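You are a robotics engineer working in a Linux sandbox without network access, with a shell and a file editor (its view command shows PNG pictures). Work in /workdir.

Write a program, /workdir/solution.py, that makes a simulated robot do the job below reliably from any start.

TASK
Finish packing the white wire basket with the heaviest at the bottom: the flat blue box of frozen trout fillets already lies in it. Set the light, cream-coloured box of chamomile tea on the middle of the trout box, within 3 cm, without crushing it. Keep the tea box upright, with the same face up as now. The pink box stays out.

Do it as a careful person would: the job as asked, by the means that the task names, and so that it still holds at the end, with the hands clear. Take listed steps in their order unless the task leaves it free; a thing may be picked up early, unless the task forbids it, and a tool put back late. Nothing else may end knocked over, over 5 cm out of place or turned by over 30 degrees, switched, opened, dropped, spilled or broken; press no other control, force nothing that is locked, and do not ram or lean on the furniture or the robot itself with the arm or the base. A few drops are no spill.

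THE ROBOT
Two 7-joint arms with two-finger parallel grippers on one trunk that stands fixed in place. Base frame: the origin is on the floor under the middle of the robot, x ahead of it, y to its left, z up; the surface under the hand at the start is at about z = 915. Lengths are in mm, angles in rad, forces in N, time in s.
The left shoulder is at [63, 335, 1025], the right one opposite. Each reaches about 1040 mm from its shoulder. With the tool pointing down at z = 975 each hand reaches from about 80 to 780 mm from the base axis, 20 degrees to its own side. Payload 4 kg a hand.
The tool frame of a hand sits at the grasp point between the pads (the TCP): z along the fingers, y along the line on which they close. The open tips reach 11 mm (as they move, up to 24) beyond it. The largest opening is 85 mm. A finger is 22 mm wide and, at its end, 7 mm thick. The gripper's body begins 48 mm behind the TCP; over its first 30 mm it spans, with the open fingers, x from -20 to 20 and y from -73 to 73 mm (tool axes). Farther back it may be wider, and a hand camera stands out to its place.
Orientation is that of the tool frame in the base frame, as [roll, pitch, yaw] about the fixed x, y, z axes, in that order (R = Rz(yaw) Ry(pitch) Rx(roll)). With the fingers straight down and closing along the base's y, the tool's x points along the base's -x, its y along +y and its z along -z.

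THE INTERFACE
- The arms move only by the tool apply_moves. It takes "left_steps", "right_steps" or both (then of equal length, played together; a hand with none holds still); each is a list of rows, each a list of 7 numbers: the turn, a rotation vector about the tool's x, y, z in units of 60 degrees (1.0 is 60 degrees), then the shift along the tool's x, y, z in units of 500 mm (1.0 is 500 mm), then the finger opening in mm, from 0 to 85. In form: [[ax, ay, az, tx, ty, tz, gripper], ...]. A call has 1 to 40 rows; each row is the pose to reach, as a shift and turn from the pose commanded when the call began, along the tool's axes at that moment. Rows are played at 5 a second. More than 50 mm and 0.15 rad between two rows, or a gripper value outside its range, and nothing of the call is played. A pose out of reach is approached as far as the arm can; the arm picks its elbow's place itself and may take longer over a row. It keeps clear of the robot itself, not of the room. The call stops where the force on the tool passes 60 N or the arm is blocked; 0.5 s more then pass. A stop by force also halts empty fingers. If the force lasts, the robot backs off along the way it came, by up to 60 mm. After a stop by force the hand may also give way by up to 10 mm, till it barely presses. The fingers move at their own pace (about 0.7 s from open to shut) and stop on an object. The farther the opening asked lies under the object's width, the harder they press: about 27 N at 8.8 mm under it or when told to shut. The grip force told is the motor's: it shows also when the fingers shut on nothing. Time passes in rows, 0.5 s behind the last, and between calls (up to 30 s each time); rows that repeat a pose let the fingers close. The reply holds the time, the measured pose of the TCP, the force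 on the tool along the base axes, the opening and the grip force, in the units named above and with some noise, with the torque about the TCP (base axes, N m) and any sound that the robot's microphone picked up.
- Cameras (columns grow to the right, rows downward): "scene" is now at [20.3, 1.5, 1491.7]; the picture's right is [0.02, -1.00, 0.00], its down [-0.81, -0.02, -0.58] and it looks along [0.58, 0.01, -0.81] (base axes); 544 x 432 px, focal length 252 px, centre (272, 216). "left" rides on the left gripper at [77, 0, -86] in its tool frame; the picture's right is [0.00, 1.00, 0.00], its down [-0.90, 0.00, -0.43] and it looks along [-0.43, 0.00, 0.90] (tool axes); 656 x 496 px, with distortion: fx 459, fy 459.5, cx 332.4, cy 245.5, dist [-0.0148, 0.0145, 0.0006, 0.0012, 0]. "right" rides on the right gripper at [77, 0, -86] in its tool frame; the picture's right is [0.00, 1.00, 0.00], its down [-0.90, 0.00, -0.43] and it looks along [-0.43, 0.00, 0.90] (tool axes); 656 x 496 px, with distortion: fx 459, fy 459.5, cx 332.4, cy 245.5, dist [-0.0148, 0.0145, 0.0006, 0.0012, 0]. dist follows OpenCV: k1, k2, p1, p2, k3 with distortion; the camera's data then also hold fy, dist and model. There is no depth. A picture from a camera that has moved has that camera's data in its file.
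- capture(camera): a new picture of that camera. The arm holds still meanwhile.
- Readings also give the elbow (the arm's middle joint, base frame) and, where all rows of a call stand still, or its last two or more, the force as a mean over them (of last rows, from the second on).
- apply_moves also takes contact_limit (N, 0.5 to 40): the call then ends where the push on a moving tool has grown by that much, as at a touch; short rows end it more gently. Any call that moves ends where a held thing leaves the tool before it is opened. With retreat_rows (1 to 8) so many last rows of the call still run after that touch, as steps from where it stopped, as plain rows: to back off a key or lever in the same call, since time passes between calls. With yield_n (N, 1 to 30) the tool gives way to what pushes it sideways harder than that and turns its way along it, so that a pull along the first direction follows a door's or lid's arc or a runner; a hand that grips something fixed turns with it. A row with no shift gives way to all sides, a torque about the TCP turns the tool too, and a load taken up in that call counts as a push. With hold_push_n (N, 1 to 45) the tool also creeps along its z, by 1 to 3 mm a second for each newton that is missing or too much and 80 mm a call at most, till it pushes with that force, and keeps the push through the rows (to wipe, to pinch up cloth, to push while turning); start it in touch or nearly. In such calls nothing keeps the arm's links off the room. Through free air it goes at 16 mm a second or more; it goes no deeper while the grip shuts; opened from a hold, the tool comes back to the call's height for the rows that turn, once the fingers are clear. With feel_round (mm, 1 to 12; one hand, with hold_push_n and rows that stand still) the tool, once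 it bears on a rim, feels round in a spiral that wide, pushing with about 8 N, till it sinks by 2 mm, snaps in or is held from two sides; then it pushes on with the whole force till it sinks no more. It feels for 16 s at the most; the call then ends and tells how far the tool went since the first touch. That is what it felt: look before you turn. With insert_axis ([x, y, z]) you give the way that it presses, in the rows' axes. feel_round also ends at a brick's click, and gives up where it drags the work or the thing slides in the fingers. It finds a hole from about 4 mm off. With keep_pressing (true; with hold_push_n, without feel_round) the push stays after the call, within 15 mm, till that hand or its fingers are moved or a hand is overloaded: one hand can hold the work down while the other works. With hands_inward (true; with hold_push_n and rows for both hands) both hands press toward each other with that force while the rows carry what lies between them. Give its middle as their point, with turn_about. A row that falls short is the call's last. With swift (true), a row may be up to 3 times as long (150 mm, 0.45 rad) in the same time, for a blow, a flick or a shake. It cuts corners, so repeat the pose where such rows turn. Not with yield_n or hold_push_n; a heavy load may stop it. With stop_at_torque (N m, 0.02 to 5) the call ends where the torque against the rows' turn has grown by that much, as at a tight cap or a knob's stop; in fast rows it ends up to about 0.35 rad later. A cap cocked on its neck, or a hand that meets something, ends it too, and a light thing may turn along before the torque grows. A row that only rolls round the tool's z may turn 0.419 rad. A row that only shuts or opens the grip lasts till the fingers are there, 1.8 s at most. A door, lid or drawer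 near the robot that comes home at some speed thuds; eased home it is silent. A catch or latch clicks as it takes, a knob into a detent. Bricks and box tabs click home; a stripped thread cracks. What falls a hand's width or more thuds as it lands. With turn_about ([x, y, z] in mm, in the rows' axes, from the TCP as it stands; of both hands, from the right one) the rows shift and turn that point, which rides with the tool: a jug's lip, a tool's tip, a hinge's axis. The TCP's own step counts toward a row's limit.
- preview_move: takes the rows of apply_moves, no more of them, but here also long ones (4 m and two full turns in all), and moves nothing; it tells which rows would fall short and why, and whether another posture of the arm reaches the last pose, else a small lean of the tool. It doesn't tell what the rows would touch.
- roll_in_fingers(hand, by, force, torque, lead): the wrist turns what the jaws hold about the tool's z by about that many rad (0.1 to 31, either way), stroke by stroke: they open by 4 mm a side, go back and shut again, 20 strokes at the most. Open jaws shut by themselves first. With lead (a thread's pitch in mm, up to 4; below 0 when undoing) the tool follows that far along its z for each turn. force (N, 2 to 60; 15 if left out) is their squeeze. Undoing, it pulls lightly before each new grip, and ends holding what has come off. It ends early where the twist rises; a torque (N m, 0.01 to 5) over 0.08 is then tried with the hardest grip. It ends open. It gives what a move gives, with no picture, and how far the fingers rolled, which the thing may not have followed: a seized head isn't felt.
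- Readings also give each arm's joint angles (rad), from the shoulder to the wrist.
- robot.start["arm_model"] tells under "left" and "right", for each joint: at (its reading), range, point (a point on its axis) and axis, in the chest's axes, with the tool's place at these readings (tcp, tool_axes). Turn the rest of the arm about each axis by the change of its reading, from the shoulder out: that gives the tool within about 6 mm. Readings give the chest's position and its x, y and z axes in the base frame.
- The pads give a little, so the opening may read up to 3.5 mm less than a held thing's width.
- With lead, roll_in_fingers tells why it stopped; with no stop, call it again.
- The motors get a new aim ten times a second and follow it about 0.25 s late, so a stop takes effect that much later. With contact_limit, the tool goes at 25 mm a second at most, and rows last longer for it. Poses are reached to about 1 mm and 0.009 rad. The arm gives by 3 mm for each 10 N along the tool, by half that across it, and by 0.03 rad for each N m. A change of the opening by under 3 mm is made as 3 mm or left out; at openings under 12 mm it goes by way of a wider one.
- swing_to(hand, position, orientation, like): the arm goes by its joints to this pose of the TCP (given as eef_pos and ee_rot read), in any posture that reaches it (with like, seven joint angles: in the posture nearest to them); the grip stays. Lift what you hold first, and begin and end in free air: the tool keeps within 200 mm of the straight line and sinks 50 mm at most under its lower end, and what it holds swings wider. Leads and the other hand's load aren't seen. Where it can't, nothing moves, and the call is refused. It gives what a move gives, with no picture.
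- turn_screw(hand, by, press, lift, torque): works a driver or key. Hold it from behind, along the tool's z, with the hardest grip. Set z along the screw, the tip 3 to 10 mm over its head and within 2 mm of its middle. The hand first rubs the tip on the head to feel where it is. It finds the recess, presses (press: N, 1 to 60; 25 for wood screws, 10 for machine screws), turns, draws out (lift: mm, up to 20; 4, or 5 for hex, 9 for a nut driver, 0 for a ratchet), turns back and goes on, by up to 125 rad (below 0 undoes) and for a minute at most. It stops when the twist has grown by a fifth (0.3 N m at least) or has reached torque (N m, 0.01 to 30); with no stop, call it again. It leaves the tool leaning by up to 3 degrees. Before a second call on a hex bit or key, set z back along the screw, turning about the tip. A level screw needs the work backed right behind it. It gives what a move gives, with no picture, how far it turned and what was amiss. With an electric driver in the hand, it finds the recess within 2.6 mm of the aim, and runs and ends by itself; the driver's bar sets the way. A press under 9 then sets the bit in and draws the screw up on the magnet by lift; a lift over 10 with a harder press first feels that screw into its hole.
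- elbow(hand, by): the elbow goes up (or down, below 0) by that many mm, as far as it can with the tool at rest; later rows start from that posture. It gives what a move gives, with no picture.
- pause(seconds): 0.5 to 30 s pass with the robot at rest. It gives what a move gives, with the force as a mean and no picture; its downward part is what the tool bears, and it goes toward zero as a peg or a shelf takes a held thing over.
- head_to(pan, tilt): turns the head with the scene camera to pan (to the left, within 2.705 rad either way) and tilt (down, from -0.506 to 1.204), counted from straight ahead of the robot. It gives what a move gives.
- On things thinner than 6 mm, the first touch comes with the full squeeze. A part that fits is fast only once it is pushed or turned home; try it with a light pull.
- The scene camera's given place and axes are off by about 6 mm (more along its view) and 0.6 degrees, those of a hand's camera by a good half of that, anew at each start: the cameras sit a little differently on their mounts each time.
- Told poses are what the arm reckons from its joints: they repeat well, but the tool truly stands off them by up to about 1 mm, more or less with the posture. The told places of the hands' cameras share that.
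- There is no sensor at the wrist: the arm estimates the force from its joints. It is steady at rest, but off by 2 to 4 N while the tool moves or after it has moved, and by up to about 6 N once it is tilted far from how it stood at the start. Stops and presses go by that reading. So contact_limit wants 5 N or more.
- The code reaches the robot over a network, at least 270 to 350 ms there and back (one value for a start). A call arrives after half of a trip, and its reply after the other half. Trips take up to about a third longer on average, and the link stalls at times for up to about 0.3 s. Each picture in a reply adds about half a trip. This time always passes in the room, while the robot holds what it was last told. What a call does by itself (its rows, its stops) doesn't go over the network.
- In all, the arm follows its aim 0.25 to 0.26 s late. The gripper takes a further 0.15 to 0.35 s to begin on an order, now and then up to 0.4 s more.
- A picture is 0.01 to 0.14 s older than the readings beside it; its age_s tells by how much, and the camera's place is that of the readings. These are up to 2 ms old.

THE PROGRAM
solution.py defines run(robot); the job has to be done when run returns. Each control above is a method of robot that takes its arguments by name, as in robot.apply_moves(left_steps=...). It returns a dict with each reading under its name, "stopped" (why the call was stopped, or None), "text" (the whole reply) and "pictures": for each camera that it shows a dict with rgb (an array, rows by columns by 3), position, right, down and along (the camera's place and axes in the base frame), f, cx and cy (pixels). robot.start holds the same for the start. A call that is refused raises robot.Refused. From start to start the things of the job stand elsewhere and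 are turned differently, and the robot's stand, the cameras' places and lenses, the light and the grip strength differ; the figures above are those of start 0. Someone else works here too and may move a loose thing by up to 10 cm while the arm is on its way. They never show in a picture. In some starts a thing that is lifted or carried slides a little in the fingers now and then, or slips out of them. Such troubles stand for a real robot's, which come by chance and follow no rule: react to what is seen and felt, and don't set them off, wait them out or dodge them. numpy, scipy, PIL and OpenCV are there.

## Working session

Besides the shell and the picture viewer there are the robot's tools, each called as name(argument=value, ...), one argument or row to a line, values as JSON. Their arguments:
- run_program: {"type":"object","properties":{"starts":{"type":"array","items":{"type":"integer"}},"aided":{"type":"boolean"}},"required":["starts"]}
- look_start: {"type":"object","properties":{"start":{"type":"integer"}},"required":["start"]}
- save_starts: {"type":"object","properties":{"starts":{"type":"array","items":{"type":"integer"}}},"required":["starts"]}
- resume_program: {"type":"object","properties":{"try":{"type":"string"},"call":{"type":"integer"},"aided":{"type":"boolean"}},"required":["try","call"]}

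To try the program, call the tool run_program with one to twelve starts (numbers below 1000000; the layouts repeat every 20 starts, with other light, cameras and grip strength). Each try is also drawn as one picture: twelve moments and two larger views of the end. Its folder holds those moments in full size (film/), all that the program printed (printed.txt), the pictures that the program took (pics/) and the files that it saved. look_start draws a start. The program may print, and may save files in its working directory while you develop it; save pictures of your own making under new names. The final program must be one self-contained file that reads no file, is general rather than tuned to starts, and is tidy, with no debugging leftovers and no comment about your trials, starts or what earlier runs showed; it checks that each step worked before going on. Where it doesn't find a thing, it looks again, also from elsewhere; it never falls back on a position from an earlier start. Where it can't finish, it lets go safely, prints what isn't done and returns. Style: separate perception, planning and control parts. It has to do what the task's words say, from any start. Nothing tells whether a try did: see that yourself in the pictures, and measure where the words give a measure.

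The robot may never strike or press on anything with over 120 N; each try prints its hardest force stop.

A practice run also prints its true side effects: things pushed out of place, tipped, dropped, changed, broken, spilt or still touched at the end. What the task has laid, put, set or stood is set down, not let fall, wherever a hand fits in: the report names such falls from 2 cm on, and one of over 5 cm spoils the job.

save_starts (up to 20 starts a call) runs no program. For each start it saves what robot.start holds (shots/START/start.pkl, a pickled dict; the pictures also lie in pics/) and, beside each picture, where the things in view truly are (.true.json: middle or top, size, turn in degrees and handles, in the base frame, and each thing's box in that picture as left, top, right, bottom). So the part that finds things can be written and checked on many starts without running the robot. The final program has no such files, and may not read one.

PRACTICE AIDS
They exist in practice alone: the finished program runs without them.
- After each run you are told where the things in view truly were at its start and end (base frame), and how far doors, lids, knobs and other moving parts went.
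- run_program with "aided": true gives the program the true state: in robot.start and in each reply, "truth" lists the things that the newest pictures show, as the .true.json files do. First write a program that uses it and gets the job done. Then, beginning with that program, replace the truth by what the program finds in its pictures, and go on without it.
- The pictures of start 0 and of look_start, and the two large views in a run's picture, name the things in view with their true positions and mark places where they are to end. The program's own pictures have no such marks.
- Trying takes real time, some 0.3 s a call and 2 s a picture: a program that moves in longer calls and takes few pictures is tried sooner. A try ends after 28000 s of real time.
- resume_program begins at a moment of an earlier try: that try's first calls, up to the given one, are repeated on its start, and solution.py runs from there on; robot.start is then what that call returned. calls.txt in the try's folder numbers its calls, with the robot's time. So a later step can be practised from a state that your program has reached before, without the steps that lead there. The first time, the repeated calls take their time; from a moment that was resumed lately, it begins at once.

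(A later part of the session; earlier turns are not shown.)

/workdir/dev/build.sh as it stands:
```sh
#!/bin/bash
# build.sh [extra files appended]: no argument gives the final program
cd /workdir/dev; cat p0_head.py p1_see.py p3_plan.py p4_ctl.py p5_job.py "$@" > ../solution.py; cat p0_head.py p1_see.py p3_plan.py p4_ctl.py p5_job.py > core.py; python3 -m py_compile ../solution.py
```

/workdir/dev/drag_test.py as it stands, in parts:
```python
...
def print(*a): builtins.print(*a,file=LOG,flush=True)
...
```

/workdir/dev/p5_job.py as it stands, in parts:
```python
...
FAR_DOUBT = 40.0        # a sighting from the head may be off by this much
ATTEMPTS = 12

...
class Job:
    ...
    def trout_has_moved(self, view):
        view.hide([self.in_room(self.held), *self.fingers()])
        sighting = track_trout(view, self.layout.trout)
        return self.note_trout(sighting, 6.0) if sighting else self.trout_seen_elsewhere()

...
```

```bash
cd /workdir/dev; awk '/^299.1/,0' ../runs/026_start202/log.txt | grep -v "cap#.*check_hold" | sed 's/e on the tool changed by as much as was asked/TOUCH/; s/apply //; s/| tea.*//' | cut -c1-150 | head -32; grep "measure_layout (" ../runs/026_start202/log.txt
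```

```text
299.1 pick/grip [450.4, -31.0, 960.6] Fz 1.9 w 69.5 4.9  
      > check_hold (True, [2.3, -0.1, 10.6], '[450.8, -30.8, 949.7] yaw -139.7 tilt 0.5 h 70')
301.0 pick [450.1, -30.8, 980.8] Fz -0.4 w 69.5 4.4  
304.2 pick/rise [450.4, -30.9, 1164.4] Fz -2.3 w 69.5 5.3  
      > check_hold (True, [2.9, -0.4, 10.4], '[450.6, -31.3, 1153.6] yaw -139.7 tilt 0.6 h 70')
310.6 place/travel [430.4, 223.5, 1165.0] Fz 1.0 w 69.2 4.9  
      > check_hold (True, [5.1, 0.6, 15.5], '[431.2, 222.8, 1148.7] yaw 0.5 tilt 2.0 h 70')
      > trout_has_moved (True, '[464.9, 154.3, 940.9] yaw 0.3 tilt 0.0 h 40')
312.3 place/travel [447.9, 191.1, 1164.6] Fz -0.7 w 69.2 4.5  
      > check_hold (True, [5.3, 0.3, 16.0], '[449.4, 190.8, 1147.8] yaw 0.5 tilt 0.2 h 70')
   cap#43 scene place/g/trout_has_moved/trout_seen_elsewhere/scene_views 
      > trout_has_moved (False, '[464.9, 154.3, 940.9] yaw 0.3 tilt 0.0 h 40')
314.4 place/set_down/come_down/travel [447.7, 191.4, 1164.6] Fz -0.6 w 69.2 5.0  
317.1 place/set_down/come_down/descend [463.3, 155.1, 1152.6] Fz 0.0 w 69.2 5.1  
322.7 place/set_down/come_down/descend [462.8, 154.4, 1034.6] Fz 0.4 w 69.2 5.2  
      > check_hold (True, [5.5, 0.4, 15.8], '[464.5, 154.0, 1018.0] yaw 0.5 tilt 0.1 h 70')
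325.2 place/set_down [463.5, 154.6, 1019.5] Fz 1.0 w 69.2 4.9  
328.1 place/set_down [463.2, 154.3, 1011.7] Fz 2.2 w 69.2 4.2 TOUCH 
      > check_hold (True, [5.3, 0.7, 16.0], '[464.7, 153.6, 995.0] yaw 0.6 tilt 0.6 h 70')
330.3 place/let_go [463.2, 154.3, 1011.7] Fz 1.8 w 85.2 0.1  
333.9 place/let_go/rise [448.1, 191.4, 1164.7] Fz 1.1 w 85.2 0.1  
   cap#46 scene trout_seen_elsewhere/scene_views 
   cap#47 scene g/find_tea/all_views/scene_views 
      > tea_in [474.8, 159.4, 996.1] yaw -179.9 tilt 0.0 h 70
336.7 g/find_tea/measure_tea/look_at/travel [505.4, 159.2, 1165.3] Fz 0.9 w 85.2 0.0  
   cap#48 left g/find_tea/measure_tea/look_at/hand_view 
      > tea_in [465.2, 154.3, 994.4] yaw 0.5 tilt 0.0 h 70
      > find_tea ('pink', '[395.8, -322.2, 979.9] yaw 89.7 tilt 0.0 h 140', 'trout', '[461.2, 149.6, 940.9] yaw 0.2 tilt 0.0 h 40')
343.1 travel [330.4, 230.0, 1209.9] Fz 0.6 w 85.2 0.0  
   cap#49 scene tea_seen_elsewhere/scene_views 
      > tea_in [474.9, 159.4, 996.1] yaw -179.9 tilt 0.0 h 70
cpu 9.801237775999999
      > measure_layout (True, array([-3.3, -2.7,  0.9]), '[460.9, 149.6, 940.9] yaw 0.3 tilt 0.0 h 40', '[460.9, 148.1, 994.0] yaw 0.3 tilt 0.0 h 158')
```

```bash
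cd /workdir/dev; sed -i 's/^ATTEMPTS = 12/ATTEMPTS = 30/; s/self.note_trout(sighting, 6.0) if sighting/self.note_trout(sighting, 12.0) if sighting/' p5_job.py; ./build.sh; diff final_v1.py ../solution.py; cp ../solution.py final_v2.py
```

```text
880c880
< ATTEMPTS = 12
---
> ATTEMPTS = 30
1257c1257
<         return self.note_trout(sighting, 6.0) if sighting else self.trout_seen_elsewhere()
---
>         return self.note_trout(sighting, 12.0) if sighting else self.trout_seen_elsewhere()
```

run_program(
  starts=[210,211,212,213,214,215,216,217,218,219],
)

```text
start 210: the program ran to its end; ended at 79 s after 38 calls; force stops 0; side effects: none; picture: runs/028_start210/film.png
truly, at the start (base frame, mm): chamomile tea box middle [355.0, -147.0, 950.0], turned -99.0 degrees; box of frozen trout fillets middle [460.0, 100.0, 941.0], turned 180.0 degrees; freezer basket middle [459.0, 100.0, 1000.0], turned 90.0 degrees; fruit pectin box middle [400.0, -370.0, 980.0], turned 90.0 degrees; baking cabinet left drawer middle [454.0, -172.0, 775.0], slid to 0.0 (shut 0.0, open 424.0)
truly, at the end (base frame, mm): chamomile tea box middle [462.0, 100.0, 996.0], turned -180.0 degrees; box of frozen trout fillets middle [460.0, 100.0, 941.0], turned 180.0 degrees; freezer basket middle [459.0, 100.0, 1000.0], turned 90.0 degrees; fruit pectin box middle [400.0, -370.0, 980.0], turned 90.0 degrees
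truly, parts that move: baking cabinet left drawer slides from 0 (shut) to 424 (open) mm: 0 at the start, 0 to 0 on the way, 0 at the end; jar cabinet right drawer slides from 0 (shut) to 424 (open) mm: 0 at the start, 0 to 0 on the way, 0 at the end; citrus press lever turns from 0 (shut) to 112 (open) degrees: -0 at the start, -0 to -0 on the way, -0 at the end; tortilla press lever turns from 0 (shut) to 112 (open) degrees: -0 at the start, -0 to -0 on the way, -0 at the end
Done: the tea box stands on the middle of the trout box.

start 211: the program ran to its end; ended at 77 s after 38 calls; force stops 0; side effects: none; picture: runs/028_start211/film.png
truly, at the start (base frame, mm): chamomile tea box middle [369.0, 15.0, 950.0], turned 165.0 degrees; box of frozen trout fillets middle [410.0, 200.0, 941.0], turned 180.0 degrees; freezer basket middle [409.0, 200.0, 1000.0], turned 90.0 degrees; fruit pectin box middle [350.0, -270.0, 980.0], turned 90.0 degrees; walnut middle [720.0, -77.0, 936.0], turned 162.0 degrees; walnut middle [735.0, -124.0, 936.0], turned -126.0 degrees; walnut middle [760.0, -48.0, 936.0], turned 90.0 degrees; nut dish middle [760.0, -90.0, 930.0], turned 90.0 degrees; baking cabinet left drawer middle [404.0, -72.0, 775.0], slid to 0.0 (shut 0.0, open 424.0); walnut middle [785.0, -124.0, 936.0], turned -54.0 degrees; walnut middle [800.0, -77.0, 936.0], turned 18.0 degrees; tortilla press lever middle [777.0, 120.0, 952.0], turned to -0.0 degrees (shut 0.0, open 112.0); tortilla press middle [760.0, 120.0, 944.0], turned -90.0 degrees; lever nutcracker lever middle [797.0, -250.0, 979.0], turned to -0.0 degrees (shut 0.0, open 112.0); jar cabinet right drawer middle [404.0, 342.0, 775.0], slid to 0.0 (shut 0.0, open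 424.0)
truly, at the end (base frame, mm): chamomile tea box middle [411.0, 201.0, 996.0], turned -180.0 degrees; box of frozen trout fillets middle [410.0, 200.0, 941.0], turned 180.0 degrees; freezer basket middle [409.0, 200.0, 1000.0], turned 90.0 degrees; fruit pectin box middle [350.0, -270.0, 980.0], turned 90.0 degrees
truly, parts that move: baking cabinet left drawer slides from 0 (shut) to 424 (open) mm: 0 at the start, 0 to 0 on the way, 0 at the end; tortilla press lever turns from 0 (shut) to 112 (open) degrees: -0 at the start, -0 to -0 on the way, -0 at the end; lever nutcracker lever turns from 0 (shut) to 112 (open) degrees: -0 at the start, -0 to -0 on the way, -0 at the end; jar cabinet right drawer slides from 0 (shut) to 424 (open) mm: 0 at the start, 0 to 0 on the way, 0 at the end; citrus press lever turns from 0 (shut) to 112 (open) degrees: -0 at the start, -0 to -0 on the way, -0 at the end
Done: the tea box stands on the middle of the trout box.

start 212: the program ran to its end; ended at 116 s after 56 calls; force stops 0; side effects: none; picture: runs/028_start212/film.png
truly, at the start (base frame, mm): chamomile tea box middle [441.0, -128.0, 950.0], turned -140.0 degrees; box of frozen trout fillets middle [460.0, 100.0, 941.0], turned 180.0 degrees; freezer basket middle [459.0, 100.0, 1000.0], turned 90.0 degrees; fruit pectin box middle [400.0, -370.0, 980.0], turned 90.0 degrees; jar cabinet right drawer middle [454.0, 242.0, 775.0], slid to 0.0 (shut 0.0, open 424.0)
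truly, at the end (base frame, mm): chamomile tea box middle [462.0, 100.0, 996.0], turned 0.0 degrees; box of frozen trout fillets middle [460.0, 100.0, 941.0], turned 180.0 degrees; freezer basket middle [459.0, 100.0, 1000.0], turned 90.0 degrees; fruit pectin box middle [400.0, -370.0, 980.0], turned 90.0 degrees
truly, parts that move: jar cabinet right drawer slides from 0 (shut) to 424 (open) mm: 0 at the start, 0 to 0 on the way, 0 at the end; citrus press lever turns from 0 (shut) to 112 (open) degrees: -0 at the start, -0 to -0 on the way, -0 at the end; tortilla press lever turns from 0 (shut) to 112 (open) degrees: -0 at the start, -0 to -0 on the way, -0 at the end; baking cabinet left drawer slides from 0 (shut) to 424 (open) mm: 0 at the start, 0 to 0 on the way, 0 at the end
Done: the tea box stands on the middle of the trout box.

start 213: the program ran to its end; ended at 136 s after 62 calls; force stops 0; side effects: none; picture: runs/028_start213/film.png
truly, at the start (base frame, mm): chamomile tea box middle [389.0, -23.0, 950.0], turned -27.0 degrees; box of frozen trout fillets middle [460.0, 200.0, 941.0], turned 180.0 degrees; freezer basket middle [459.0, 200.0, 1000.0], turned 90.0 degrees; fruit pectin box middle [400.0, -270.0, 980.0], turned 90.0 degrees; baking cabinet left drawer middle [454.0, -72.0, 775.0], slid to 0.0 (shut 0.0, open 424.0); jar cabinet right drawer middle [454.0, 342.0, 775.0], slid to 0.0 (shut 0.0, open 424.0)
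truly, at the end (base frame, mm): chamomile tea box middle [461.0, 199.0, 996.0], turned 0.0 degrees; box of frozen trout fillets middle [460.0, 200.0, 941.0], turned 180.0 degrees; freezer basket middle [459.0, 200.0, 1000.0], turned 90.0 degrees; fruit pectin box middle [400.0, -270.0, 980.0], turned 90.0 degrees
truly, parts that move: baking cabinet left drawer slides from 0 (shut) to 424 (open) mm: 0 at the start, 0 to 0 on the way, 0 at the end; jar cabinet right drawer slides from 0 (shut) to 424 (open) mm: 0 at the start, 0 to 0 on the way, 0 at the end; citrus press lever turns from 0 (shut) to 112 (open) degrees: -0 at the start, -0 to -0 on the way, -0 at the end; tortilla press lever turns from 0 (shut) to 112 (open) degrees: -0 at the start, -0 to -0 on the way, -0 at the end
Done: the tea box stands on the middle of the trout box.

start 214: the program ran to its end; ended at 74 s after 37 calls; force stops 0; side effects: none; picture: runs/028_start214/film.png
truly, at the start (base frame, mm): chamomile tea box middle [328.0, -54.0, 950.0], turned 1.0 degrees; box of frozen trout fillets middle [410.0, 150.0, 941.0], turned 180.0 degrees; freezer basket middle [409.0, 150.0, 1000.0], turned 90.0 degrees; fruit pectin box middle [350.0, -320.0, 980.0], turned 90.0 degrees; baking cabinet left drawer middle [404.0, -122.0, 775.0], slid to 0.0 (shut 0.0, open 424.0); walnut middle [720.0, -127.0, 936.0], turned 162.0 degrees
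truly, at the end (base frame, mm): chamomile tea box middle [412.0, 151.0, 996.0], turned 0.0 degrees; box of frozen trout fillets middle [410.0, 150.0, 941.0], turned 180.0 degrees; freezer basket middle [409.0, 150.0, 1000.0], turned 90.0 degrees; fruit pectin box middle [350.0, -320.0, 980.0], turned 90.0 degrees; jar cabinet right drawer middle [404.0, 292.0, 775.0], slid to 0.0 (shut 0.0, open 424.0)
truly, parts that move: baking cabinet left drawer slides from 0 (shut) to 424 (open) mm: 0 at the start, 0 to 0 on the way, 0 at the end; jar cabinet right drawer slides from 0 (shut) to 424 (open) mm: 0 at the start, 0 to 0 on the way, 0 at the end; citrus press lever turns from 0 (shut) to 112 (open) degrees: -0 at the start, -0 to -0 on the way, -0 at the end; tortilla press lever turns from 0 (shut) to 112 (open) degrees: -0 at the start, -0 to -0 on the way, -0 at the end
Done: the tea box stands on the middle of the trout box.

start 215: the program ran to its end; ended at 81 s after 39 calls; force stops 0; side effects: none; picture: runs/028_start215/film.png
truly, at the start (base frame, mm): chamomile tea box middle [260.0, -129.0, 950.0], turned -108.0 degrees; box of frozen trout fillets middle [410.0, 100.0, 941.0], turned 180.0 degrees; freezer basket middle [409.0, 100.0, 1000.0], turned 90.0 degrees; fruit pectin box middle [350.0, -370.0, 980.0], turned 90.0 degrees; jar cabinet right drawer middle [404.0, 242.0, 775.0], slid to 0.0 (shut 0.0, open 424.0); citrus press lever middle [787.0, 230.0, 1075.0], turned to -0.0 degrees (shut 0.0, open 112.0); steel mixing bowl middle [650.0, 470.0, 977.0], turned -90.0 degrees; baking cabinet left drawer middle [404.0, -172.0, 775.0], slid to 0.0 (shut 0.0, open 424.0); tortilla press lever middle [777.0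, 20.0, 952.0], turned to -0.0 degrees (shut 0.0, open 112.0); tortilla press middle [760.0, 20.0, 944.0], turned -90.0 degrees; citrus press middle [780.0, 230.0, 1001.0], turned -90.0 degrees; juice glass middle [838.0, 230.0, 969.0], turned -90.0 degrees
truly, at the end (base frame, mm): chamomile tea box middle [412.0, 100.0, 996.0], turned 0.0 degrees; box of frozen trout fillets middle [410.0, 100.0, 941.0], turned 180.0 degrees; freezer basket middle [409.0, 100.0, 1000.0], turned 90.0 degrees; fruit pectin box middle [350.0, -370.0, 980.0], turned 90.0 degrees; jar cabinet right drawer middle [404.0, 242.0, 775.0], slid to 0.0 (shut 0.0, open 424.0)
truly, parts that move: jar cabinet right drawer slides from 0 (shut) to 424 (open) mm: 0 at the start, 0 to 0 on the way, 0 at the end; citrus press lever turns from 0 (shut) to 112 (open) degrees: -0 at the start, -0 to -0 on the way, -0 at the end; baking cabinet left drawer slides from 0 (shut) to 424 (open) mm: 0 at the start, 0 to 0 on the way, 0 at the end; tortilla press lever turns from 0 (shut) to 112 (open) degrees: -0 at the start, -0 to -0 on the way, -0 at the end
Done: the tea box stands on the middle of the trout box.

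start 216: the program ran to its end; ended at 107 s after 48 calls; force stops 0; side effects: none; picture: runs/028_start216/film.png
truly, at the start (base frame, mm): chamomile tea box middle [254.0, -64.0, 950.0], turned 95.0 degrees; box of frozen trout fillets middle [410.0, 200.0, 941.0], turned 180.0 degrees; freezer basket middle [409.0, 200.0, 1000.0], turned 90.0 degrees; fruit pectin box middle [350.0, -270.0, 980.0], turned 90.0 degrees; baking cabinet left drawer middle [404.0, -72.0, 775.0], slid to 0.0 (shut 0.0, open 424.0); jar cabinet right drawer middle [404.0, 342.0, 775.0], slid to 0.0 (shut 0.0, open 424.0); walnut middle [720.0, -77.0, 936.0], turned 162.0 degrees; walnut middle [735.0, -124.0, 936.0], turned -126.0 degrees; citrus press lever middle [787.0, 330.0, 1075.0], turned to -0.0 degrees (shut 0.0, open 112.0)
truly, at the end (base frame, mm): chamomile tea box middle [411.0, 200.0, 996.0], turned 0.0 degrees; box of frozen trout fillets middle [410.0, 200.0, 941.0], turned 180.0 degrees; freezer basket middle [409.0, 200.0, 1000.0], turned 90.0 degrees; fruit pectin box middle [350.0, -270.0, 980.0], turned 90.0 degrees
truly, parts that move: baking cabinet left drawer slides from 0 (shut) to 424 (open) mm: 0 at the start, 0 to 0 on the way, 0 at the end; jar cabinet right drawer slides from 0 (shut) to 424 (open) mm: 0 at the start, 0 to 0 on the way, 0 at the end; citrus press lever turns from 0 (shut) to 112 (open) degrees: -0 at the start, -0 to -0 on the way, -0 at the end; tortilla press lever turns from 0 (shut) to 112 (open) degrees: -0 at the start, -0 to -0 on the way, -0 at the end; baking cabinet right drawer slides from 0 (shut) to 424 (open) mm: 0 at the start, 0 to 0 on the way, 0 at the end
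Done: the tea box stands on the middle of the trout box.

start 217: the program ran to its end; ended at 77 s after 38 calls; force stops 0; side effects: none; picture: runs/028_start217/film.png
truly, at the start (base frame, mm): chamomile tea box middle [317.0, -84.0, 950.0], turned 130.0 degrees; box of frozen trout fillets middle [410.0, 100.0, 941.0], turned 180.0 degrees; freezer basket middle [409.0, 100.0, 1000.0], turned 90.0 degrees; fruit pectin box middle [350.0, -370.0, 980.0], turned 90.0 degrees; jar cabinet right drawer middle [404.0, 242.0, 775.0], slid to 0.0 (shut 0.0, open 424.0); baking cabinet left drawer middle [404.0, -172.0, 775.0], slid to 0.0 (shut 0.0, open 424.0)
truly, at the end (base frame, mm): chamomile tea box middle [411.0, 101.0, 996.0], turned 180.0 degrees; box of frozen trout fillets middle [410.0, 100.0, 941.0], turned 180.0 degrees; freezer basket middle [409.0, 100.0, 1000.0], turned 90.0 degrees; fruit pectin box middle [350.0, -370.0, 980.0], turned 90.0 degrees; jar cabinet right drawer middle [404.0, 242.0, 775.0], slid to 0.0 (shut 0.0, open 424.0)
truly, parts that move: jar cabinet right drawer slides from 0 (shut) to 424 (open) mm: 0 at the start, 0 to 0 on the way, 0 at the end; baking cabinet left drawer slides from 0 (shut) to 424 (open) mm: 0 at the start, 0 to 0 on the way, 0 at the end; citrus press lever turns from 0 (shut) to 112 (open) degrees: -0 at the start, -0 to -0 on the way, -0 at the end; tortilla press lever turns from 0 (shut) to 112 (open) degrees: -0 at the start, -0 to -0 on the way, -0 at the end
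Done: the tea box stands on the middle of the trout box.

start 218: the program ran to its end; ended at 95 s after 47 calls; force stops 0; side effects: none; picture: runs/028_start218/film.png
truly, at the start (base frame, mm): chamomile tea box middle [325.0, -80.0, 950.0], turned 84.0 degrees; box of frozen trout fillets middle [410.0, 150.0, 941.0], turned -180.0 degrees; freezer basket middle [408.0, 151.0, 1000.0], turned 90.0 degrees; fruit pectin box middle [350.0, -320.0, 980.0], turned 90.0 degrees; walnut middle [720.0, -127.0, 936.0], turned 162.0 degrees; baking cabinet left drawer middle [404.0, -122.0, 775.0], slid to 0.0 (shut 0.0, open 424.0); walnut middle [735.0, -174.0, 936.0], turned -126.0 degrees; walnut middle [760.0, -98.0, 936.0], turned 90.0 degrees; nut dish middle [760.0, -140.0, 930.0], turned 90.0 degrees; jar cabinet right drawer middle [404.0, 292.0, 775.0], slid to 0.0 (shut 0.0, open 424.0); citrus press lever middle [787.0, 280.0, 1075.0], turned to -0.0 degrees (shut 0.0, open 112.0); walnut middle [800.0, -127.0, 936.0], turned 18.0 degrees; steel mixing bowl middle [650.0, 520.0, 977.0], turned -90.0 degrees; tortilla press lever middle [777.0, 70.0, 952.0], turned to -0.0 degrees (shut 0.0, open 112.0); tortilla press middle [760.0, 70.0, 944.0], turned -90.0 degrees; lever nutcracker middle [800.0, -300.0, 952.0], turned -90.0 degrees
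truly, at the end (base frame, mm): chamomile tea box middle [410.0, 149.0, 996.0], turned 0.0 degrees; box of frozen trout fillets middle [410.0, 150.0, 941.0], turned -180.0 degrees; freezer basket middle [408.0, 151.0, 1000.0], turned 90.0 degrees; fruit pectin box middle [350.0, -320.0, 980.0], turned 90.0 degrees; jar cabinet right drawer middle [404.0, 292.0, 775.0], slid to 0.0 (shut 0.0, open 424.0)
truly, parts that move: baking cabinet left drawer slides from 0 (shut) to 424 (open) mm: 0 at the start, 0 to 0 on the way, 0 at the end; jar cabinet right drawer slides from 0 (shut) to 424 (open) mm: 0 at the start, 0 to 0 on the way, 0 at the end; citrus press lever turns from 0 (shut) to 112 (open) degrees: -0 at the start, -0 to -0 on the way, -0 at the end; tortilla press lever turns from 0 (shut) to 112 (open) degrees: -0 at the start, -0 to -0 on the way, -0 at the end
Done: the tea box stands on the middle of the trout box.

start 219: the program ran to its end; ended at 81 s after 38 calls; force stops 0; side effects: none; picture: runs/028_start219/film.png
truly, at the start (base frame, mm): chamomile tea box middle [344.0, -99.0, 950.0], turned -70.0 degrees; box of frozen trout fillets middle [460.0, 200.0, 941.0], turned 180.0 degrees; freezer basket middle [459.0, 200.0, 1000.0], turned 90.0 degrees; fruit pectin box middle [400.0, -270.0, 980.0], turned 90.0 degrees; baking cabinet left drawer middle [454.0, -72.0, 775.0], slid to 0.0 (shut 0.0, open 424.0)
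truly, at the end (base frame, mm): chamomile tea box middle [460.0, 200.0, 996.0], turned 0.0 degrees; box of frozen trout fillets middle [460.0, 200.0, 941.0], turned 180.0 degrees; freezer basket middle [459.0, 200.0, 1000.0], turned 90.0 degrees; fruit pectin box middle [400.0, -270.0, 980.0], turned 90.0 degrees
truly, parts that move: baking cabinet left drawer slides from 0 (shut) to 424 (open) mm: 0 at the start, 0 to 0 on the way, 0 at the end; jar cabinet right drawer slides from 0 (shut) to 424 (open) mm: 0 at the start, 0 to 0 on the way, 0 at the end; citrus press lever turns from 0 (shut) to 112 (open) degrees: -0 at the start, -0 to -0 on the way, -0 at the end; tortilla press lever turns from 0 (shut) to 112 (open) degrees: -0 at the start, -0 to -0 on the way, -0 at the end; baking cabinet right drawer slides from 0 (shut) to 424 (open) mm: 0 at the start, 0 to 0 on the way, 0 at the end
Done: the tea box stands on the middle of the trout box.
```

```bash
cd /workdir/dev; cmp final_v2.py ../solution.py && echo same; python3 - <<'E'
import glob,json,numpy as np
from PIL import Image,ImageDraw
rows=[]
for d in sorted(glob.glob('/workdir/runs/028_*')):
    seq=[];ims=[]
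    for f in sorted(glob.glob(d+'/pics/*.json')):
        if 'true' in f or '/000_' in f: continue
        j=json.load(open(f)); 
        if 'scene' in f: seq.append('S')
        else: seq.append('%d'%j['position'][2]); ims.append((f[:-5]+'.png',j['position'][2]))
    print(d[-3:],' '.join(seq))
    if d[-3:] in('212','213','216','218'): rows.append((d[-3:],ims[2:]))
W,H=112,85; n=max(len(i) for _,i in rows)
M=Image.new('RGB',(W*n,H*len(rows)))
for r,(name,ims) in enumerate(rows):
    for c,(p,z) in enumerate(ims):
        t=Image.open(p).convert('RGB').resize((W-2,H-2)); ImageDraw.Draw(t).text((1,1),'%s %d'%(name,z),fill=(255,255,0)); M.paste(t,(c*W,r*H))
M.save('/tmp/a.png'); print(M.size)
E
```

```text
same
210 S 1251 1250 S 1250 1104 1046 1250 1249 1122 1097 S S 1250 S
211 S 1250 1250 S 1250 1104 1045 1249 1250 1114 1091 S S 1249 S
212 S 1250 1250 S 1250 1105 1045 S S 1250 1104 1045 1249 1249 1113 1097 S S 1248 S
213 S 1250 1250 S 1250 1104 S S 1250 S S 1249 1081 1023 1226 1228 1109 1092 S S 1250 S
214 S 1249 1250 S 1250 1103 1046 1250 1248 1114 1090 S S 1249 S
215 S 1250 1250 S 1250 1104 1046 1250 1249 1114 1091 S S 1250 S
216 S 1250 1250 S 1249 1104 S S 1250 1103 1046 1250 1249 1115 1100 S S 1250 S
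217 S 1249 1249 S 1250 1104 1045 1250 1250 1115 1091 S S 1249 S
218 S 1246 1246 S 1246 1100 S S 1246 1099 1041 1246 1246 1111 1087 S S 1246 S
219 S 1250 1250 S 1249 1113 1055 1259 1259 1125 1101 S S 1250 S
(1232, 340)
```

View /tmp/a.png

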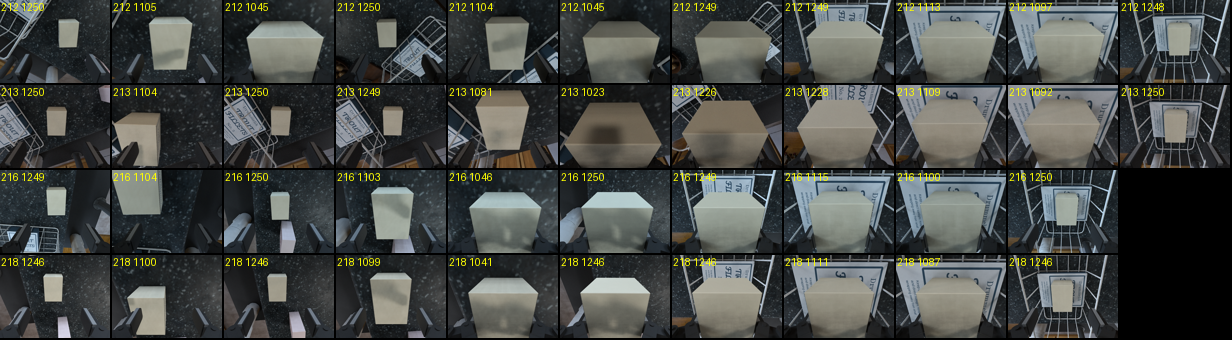

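```bash
cd /workdir && cmp solution.py dev/final_v2.py && echo identical && python3 -m py_compile solution.py && echo compiles && wc -l solution.py && grep -nE "open\(|pickle|truth|imwrite|imread|\.save\(" solution.py
```

```text
identical
compiles
1306 solution.py
```

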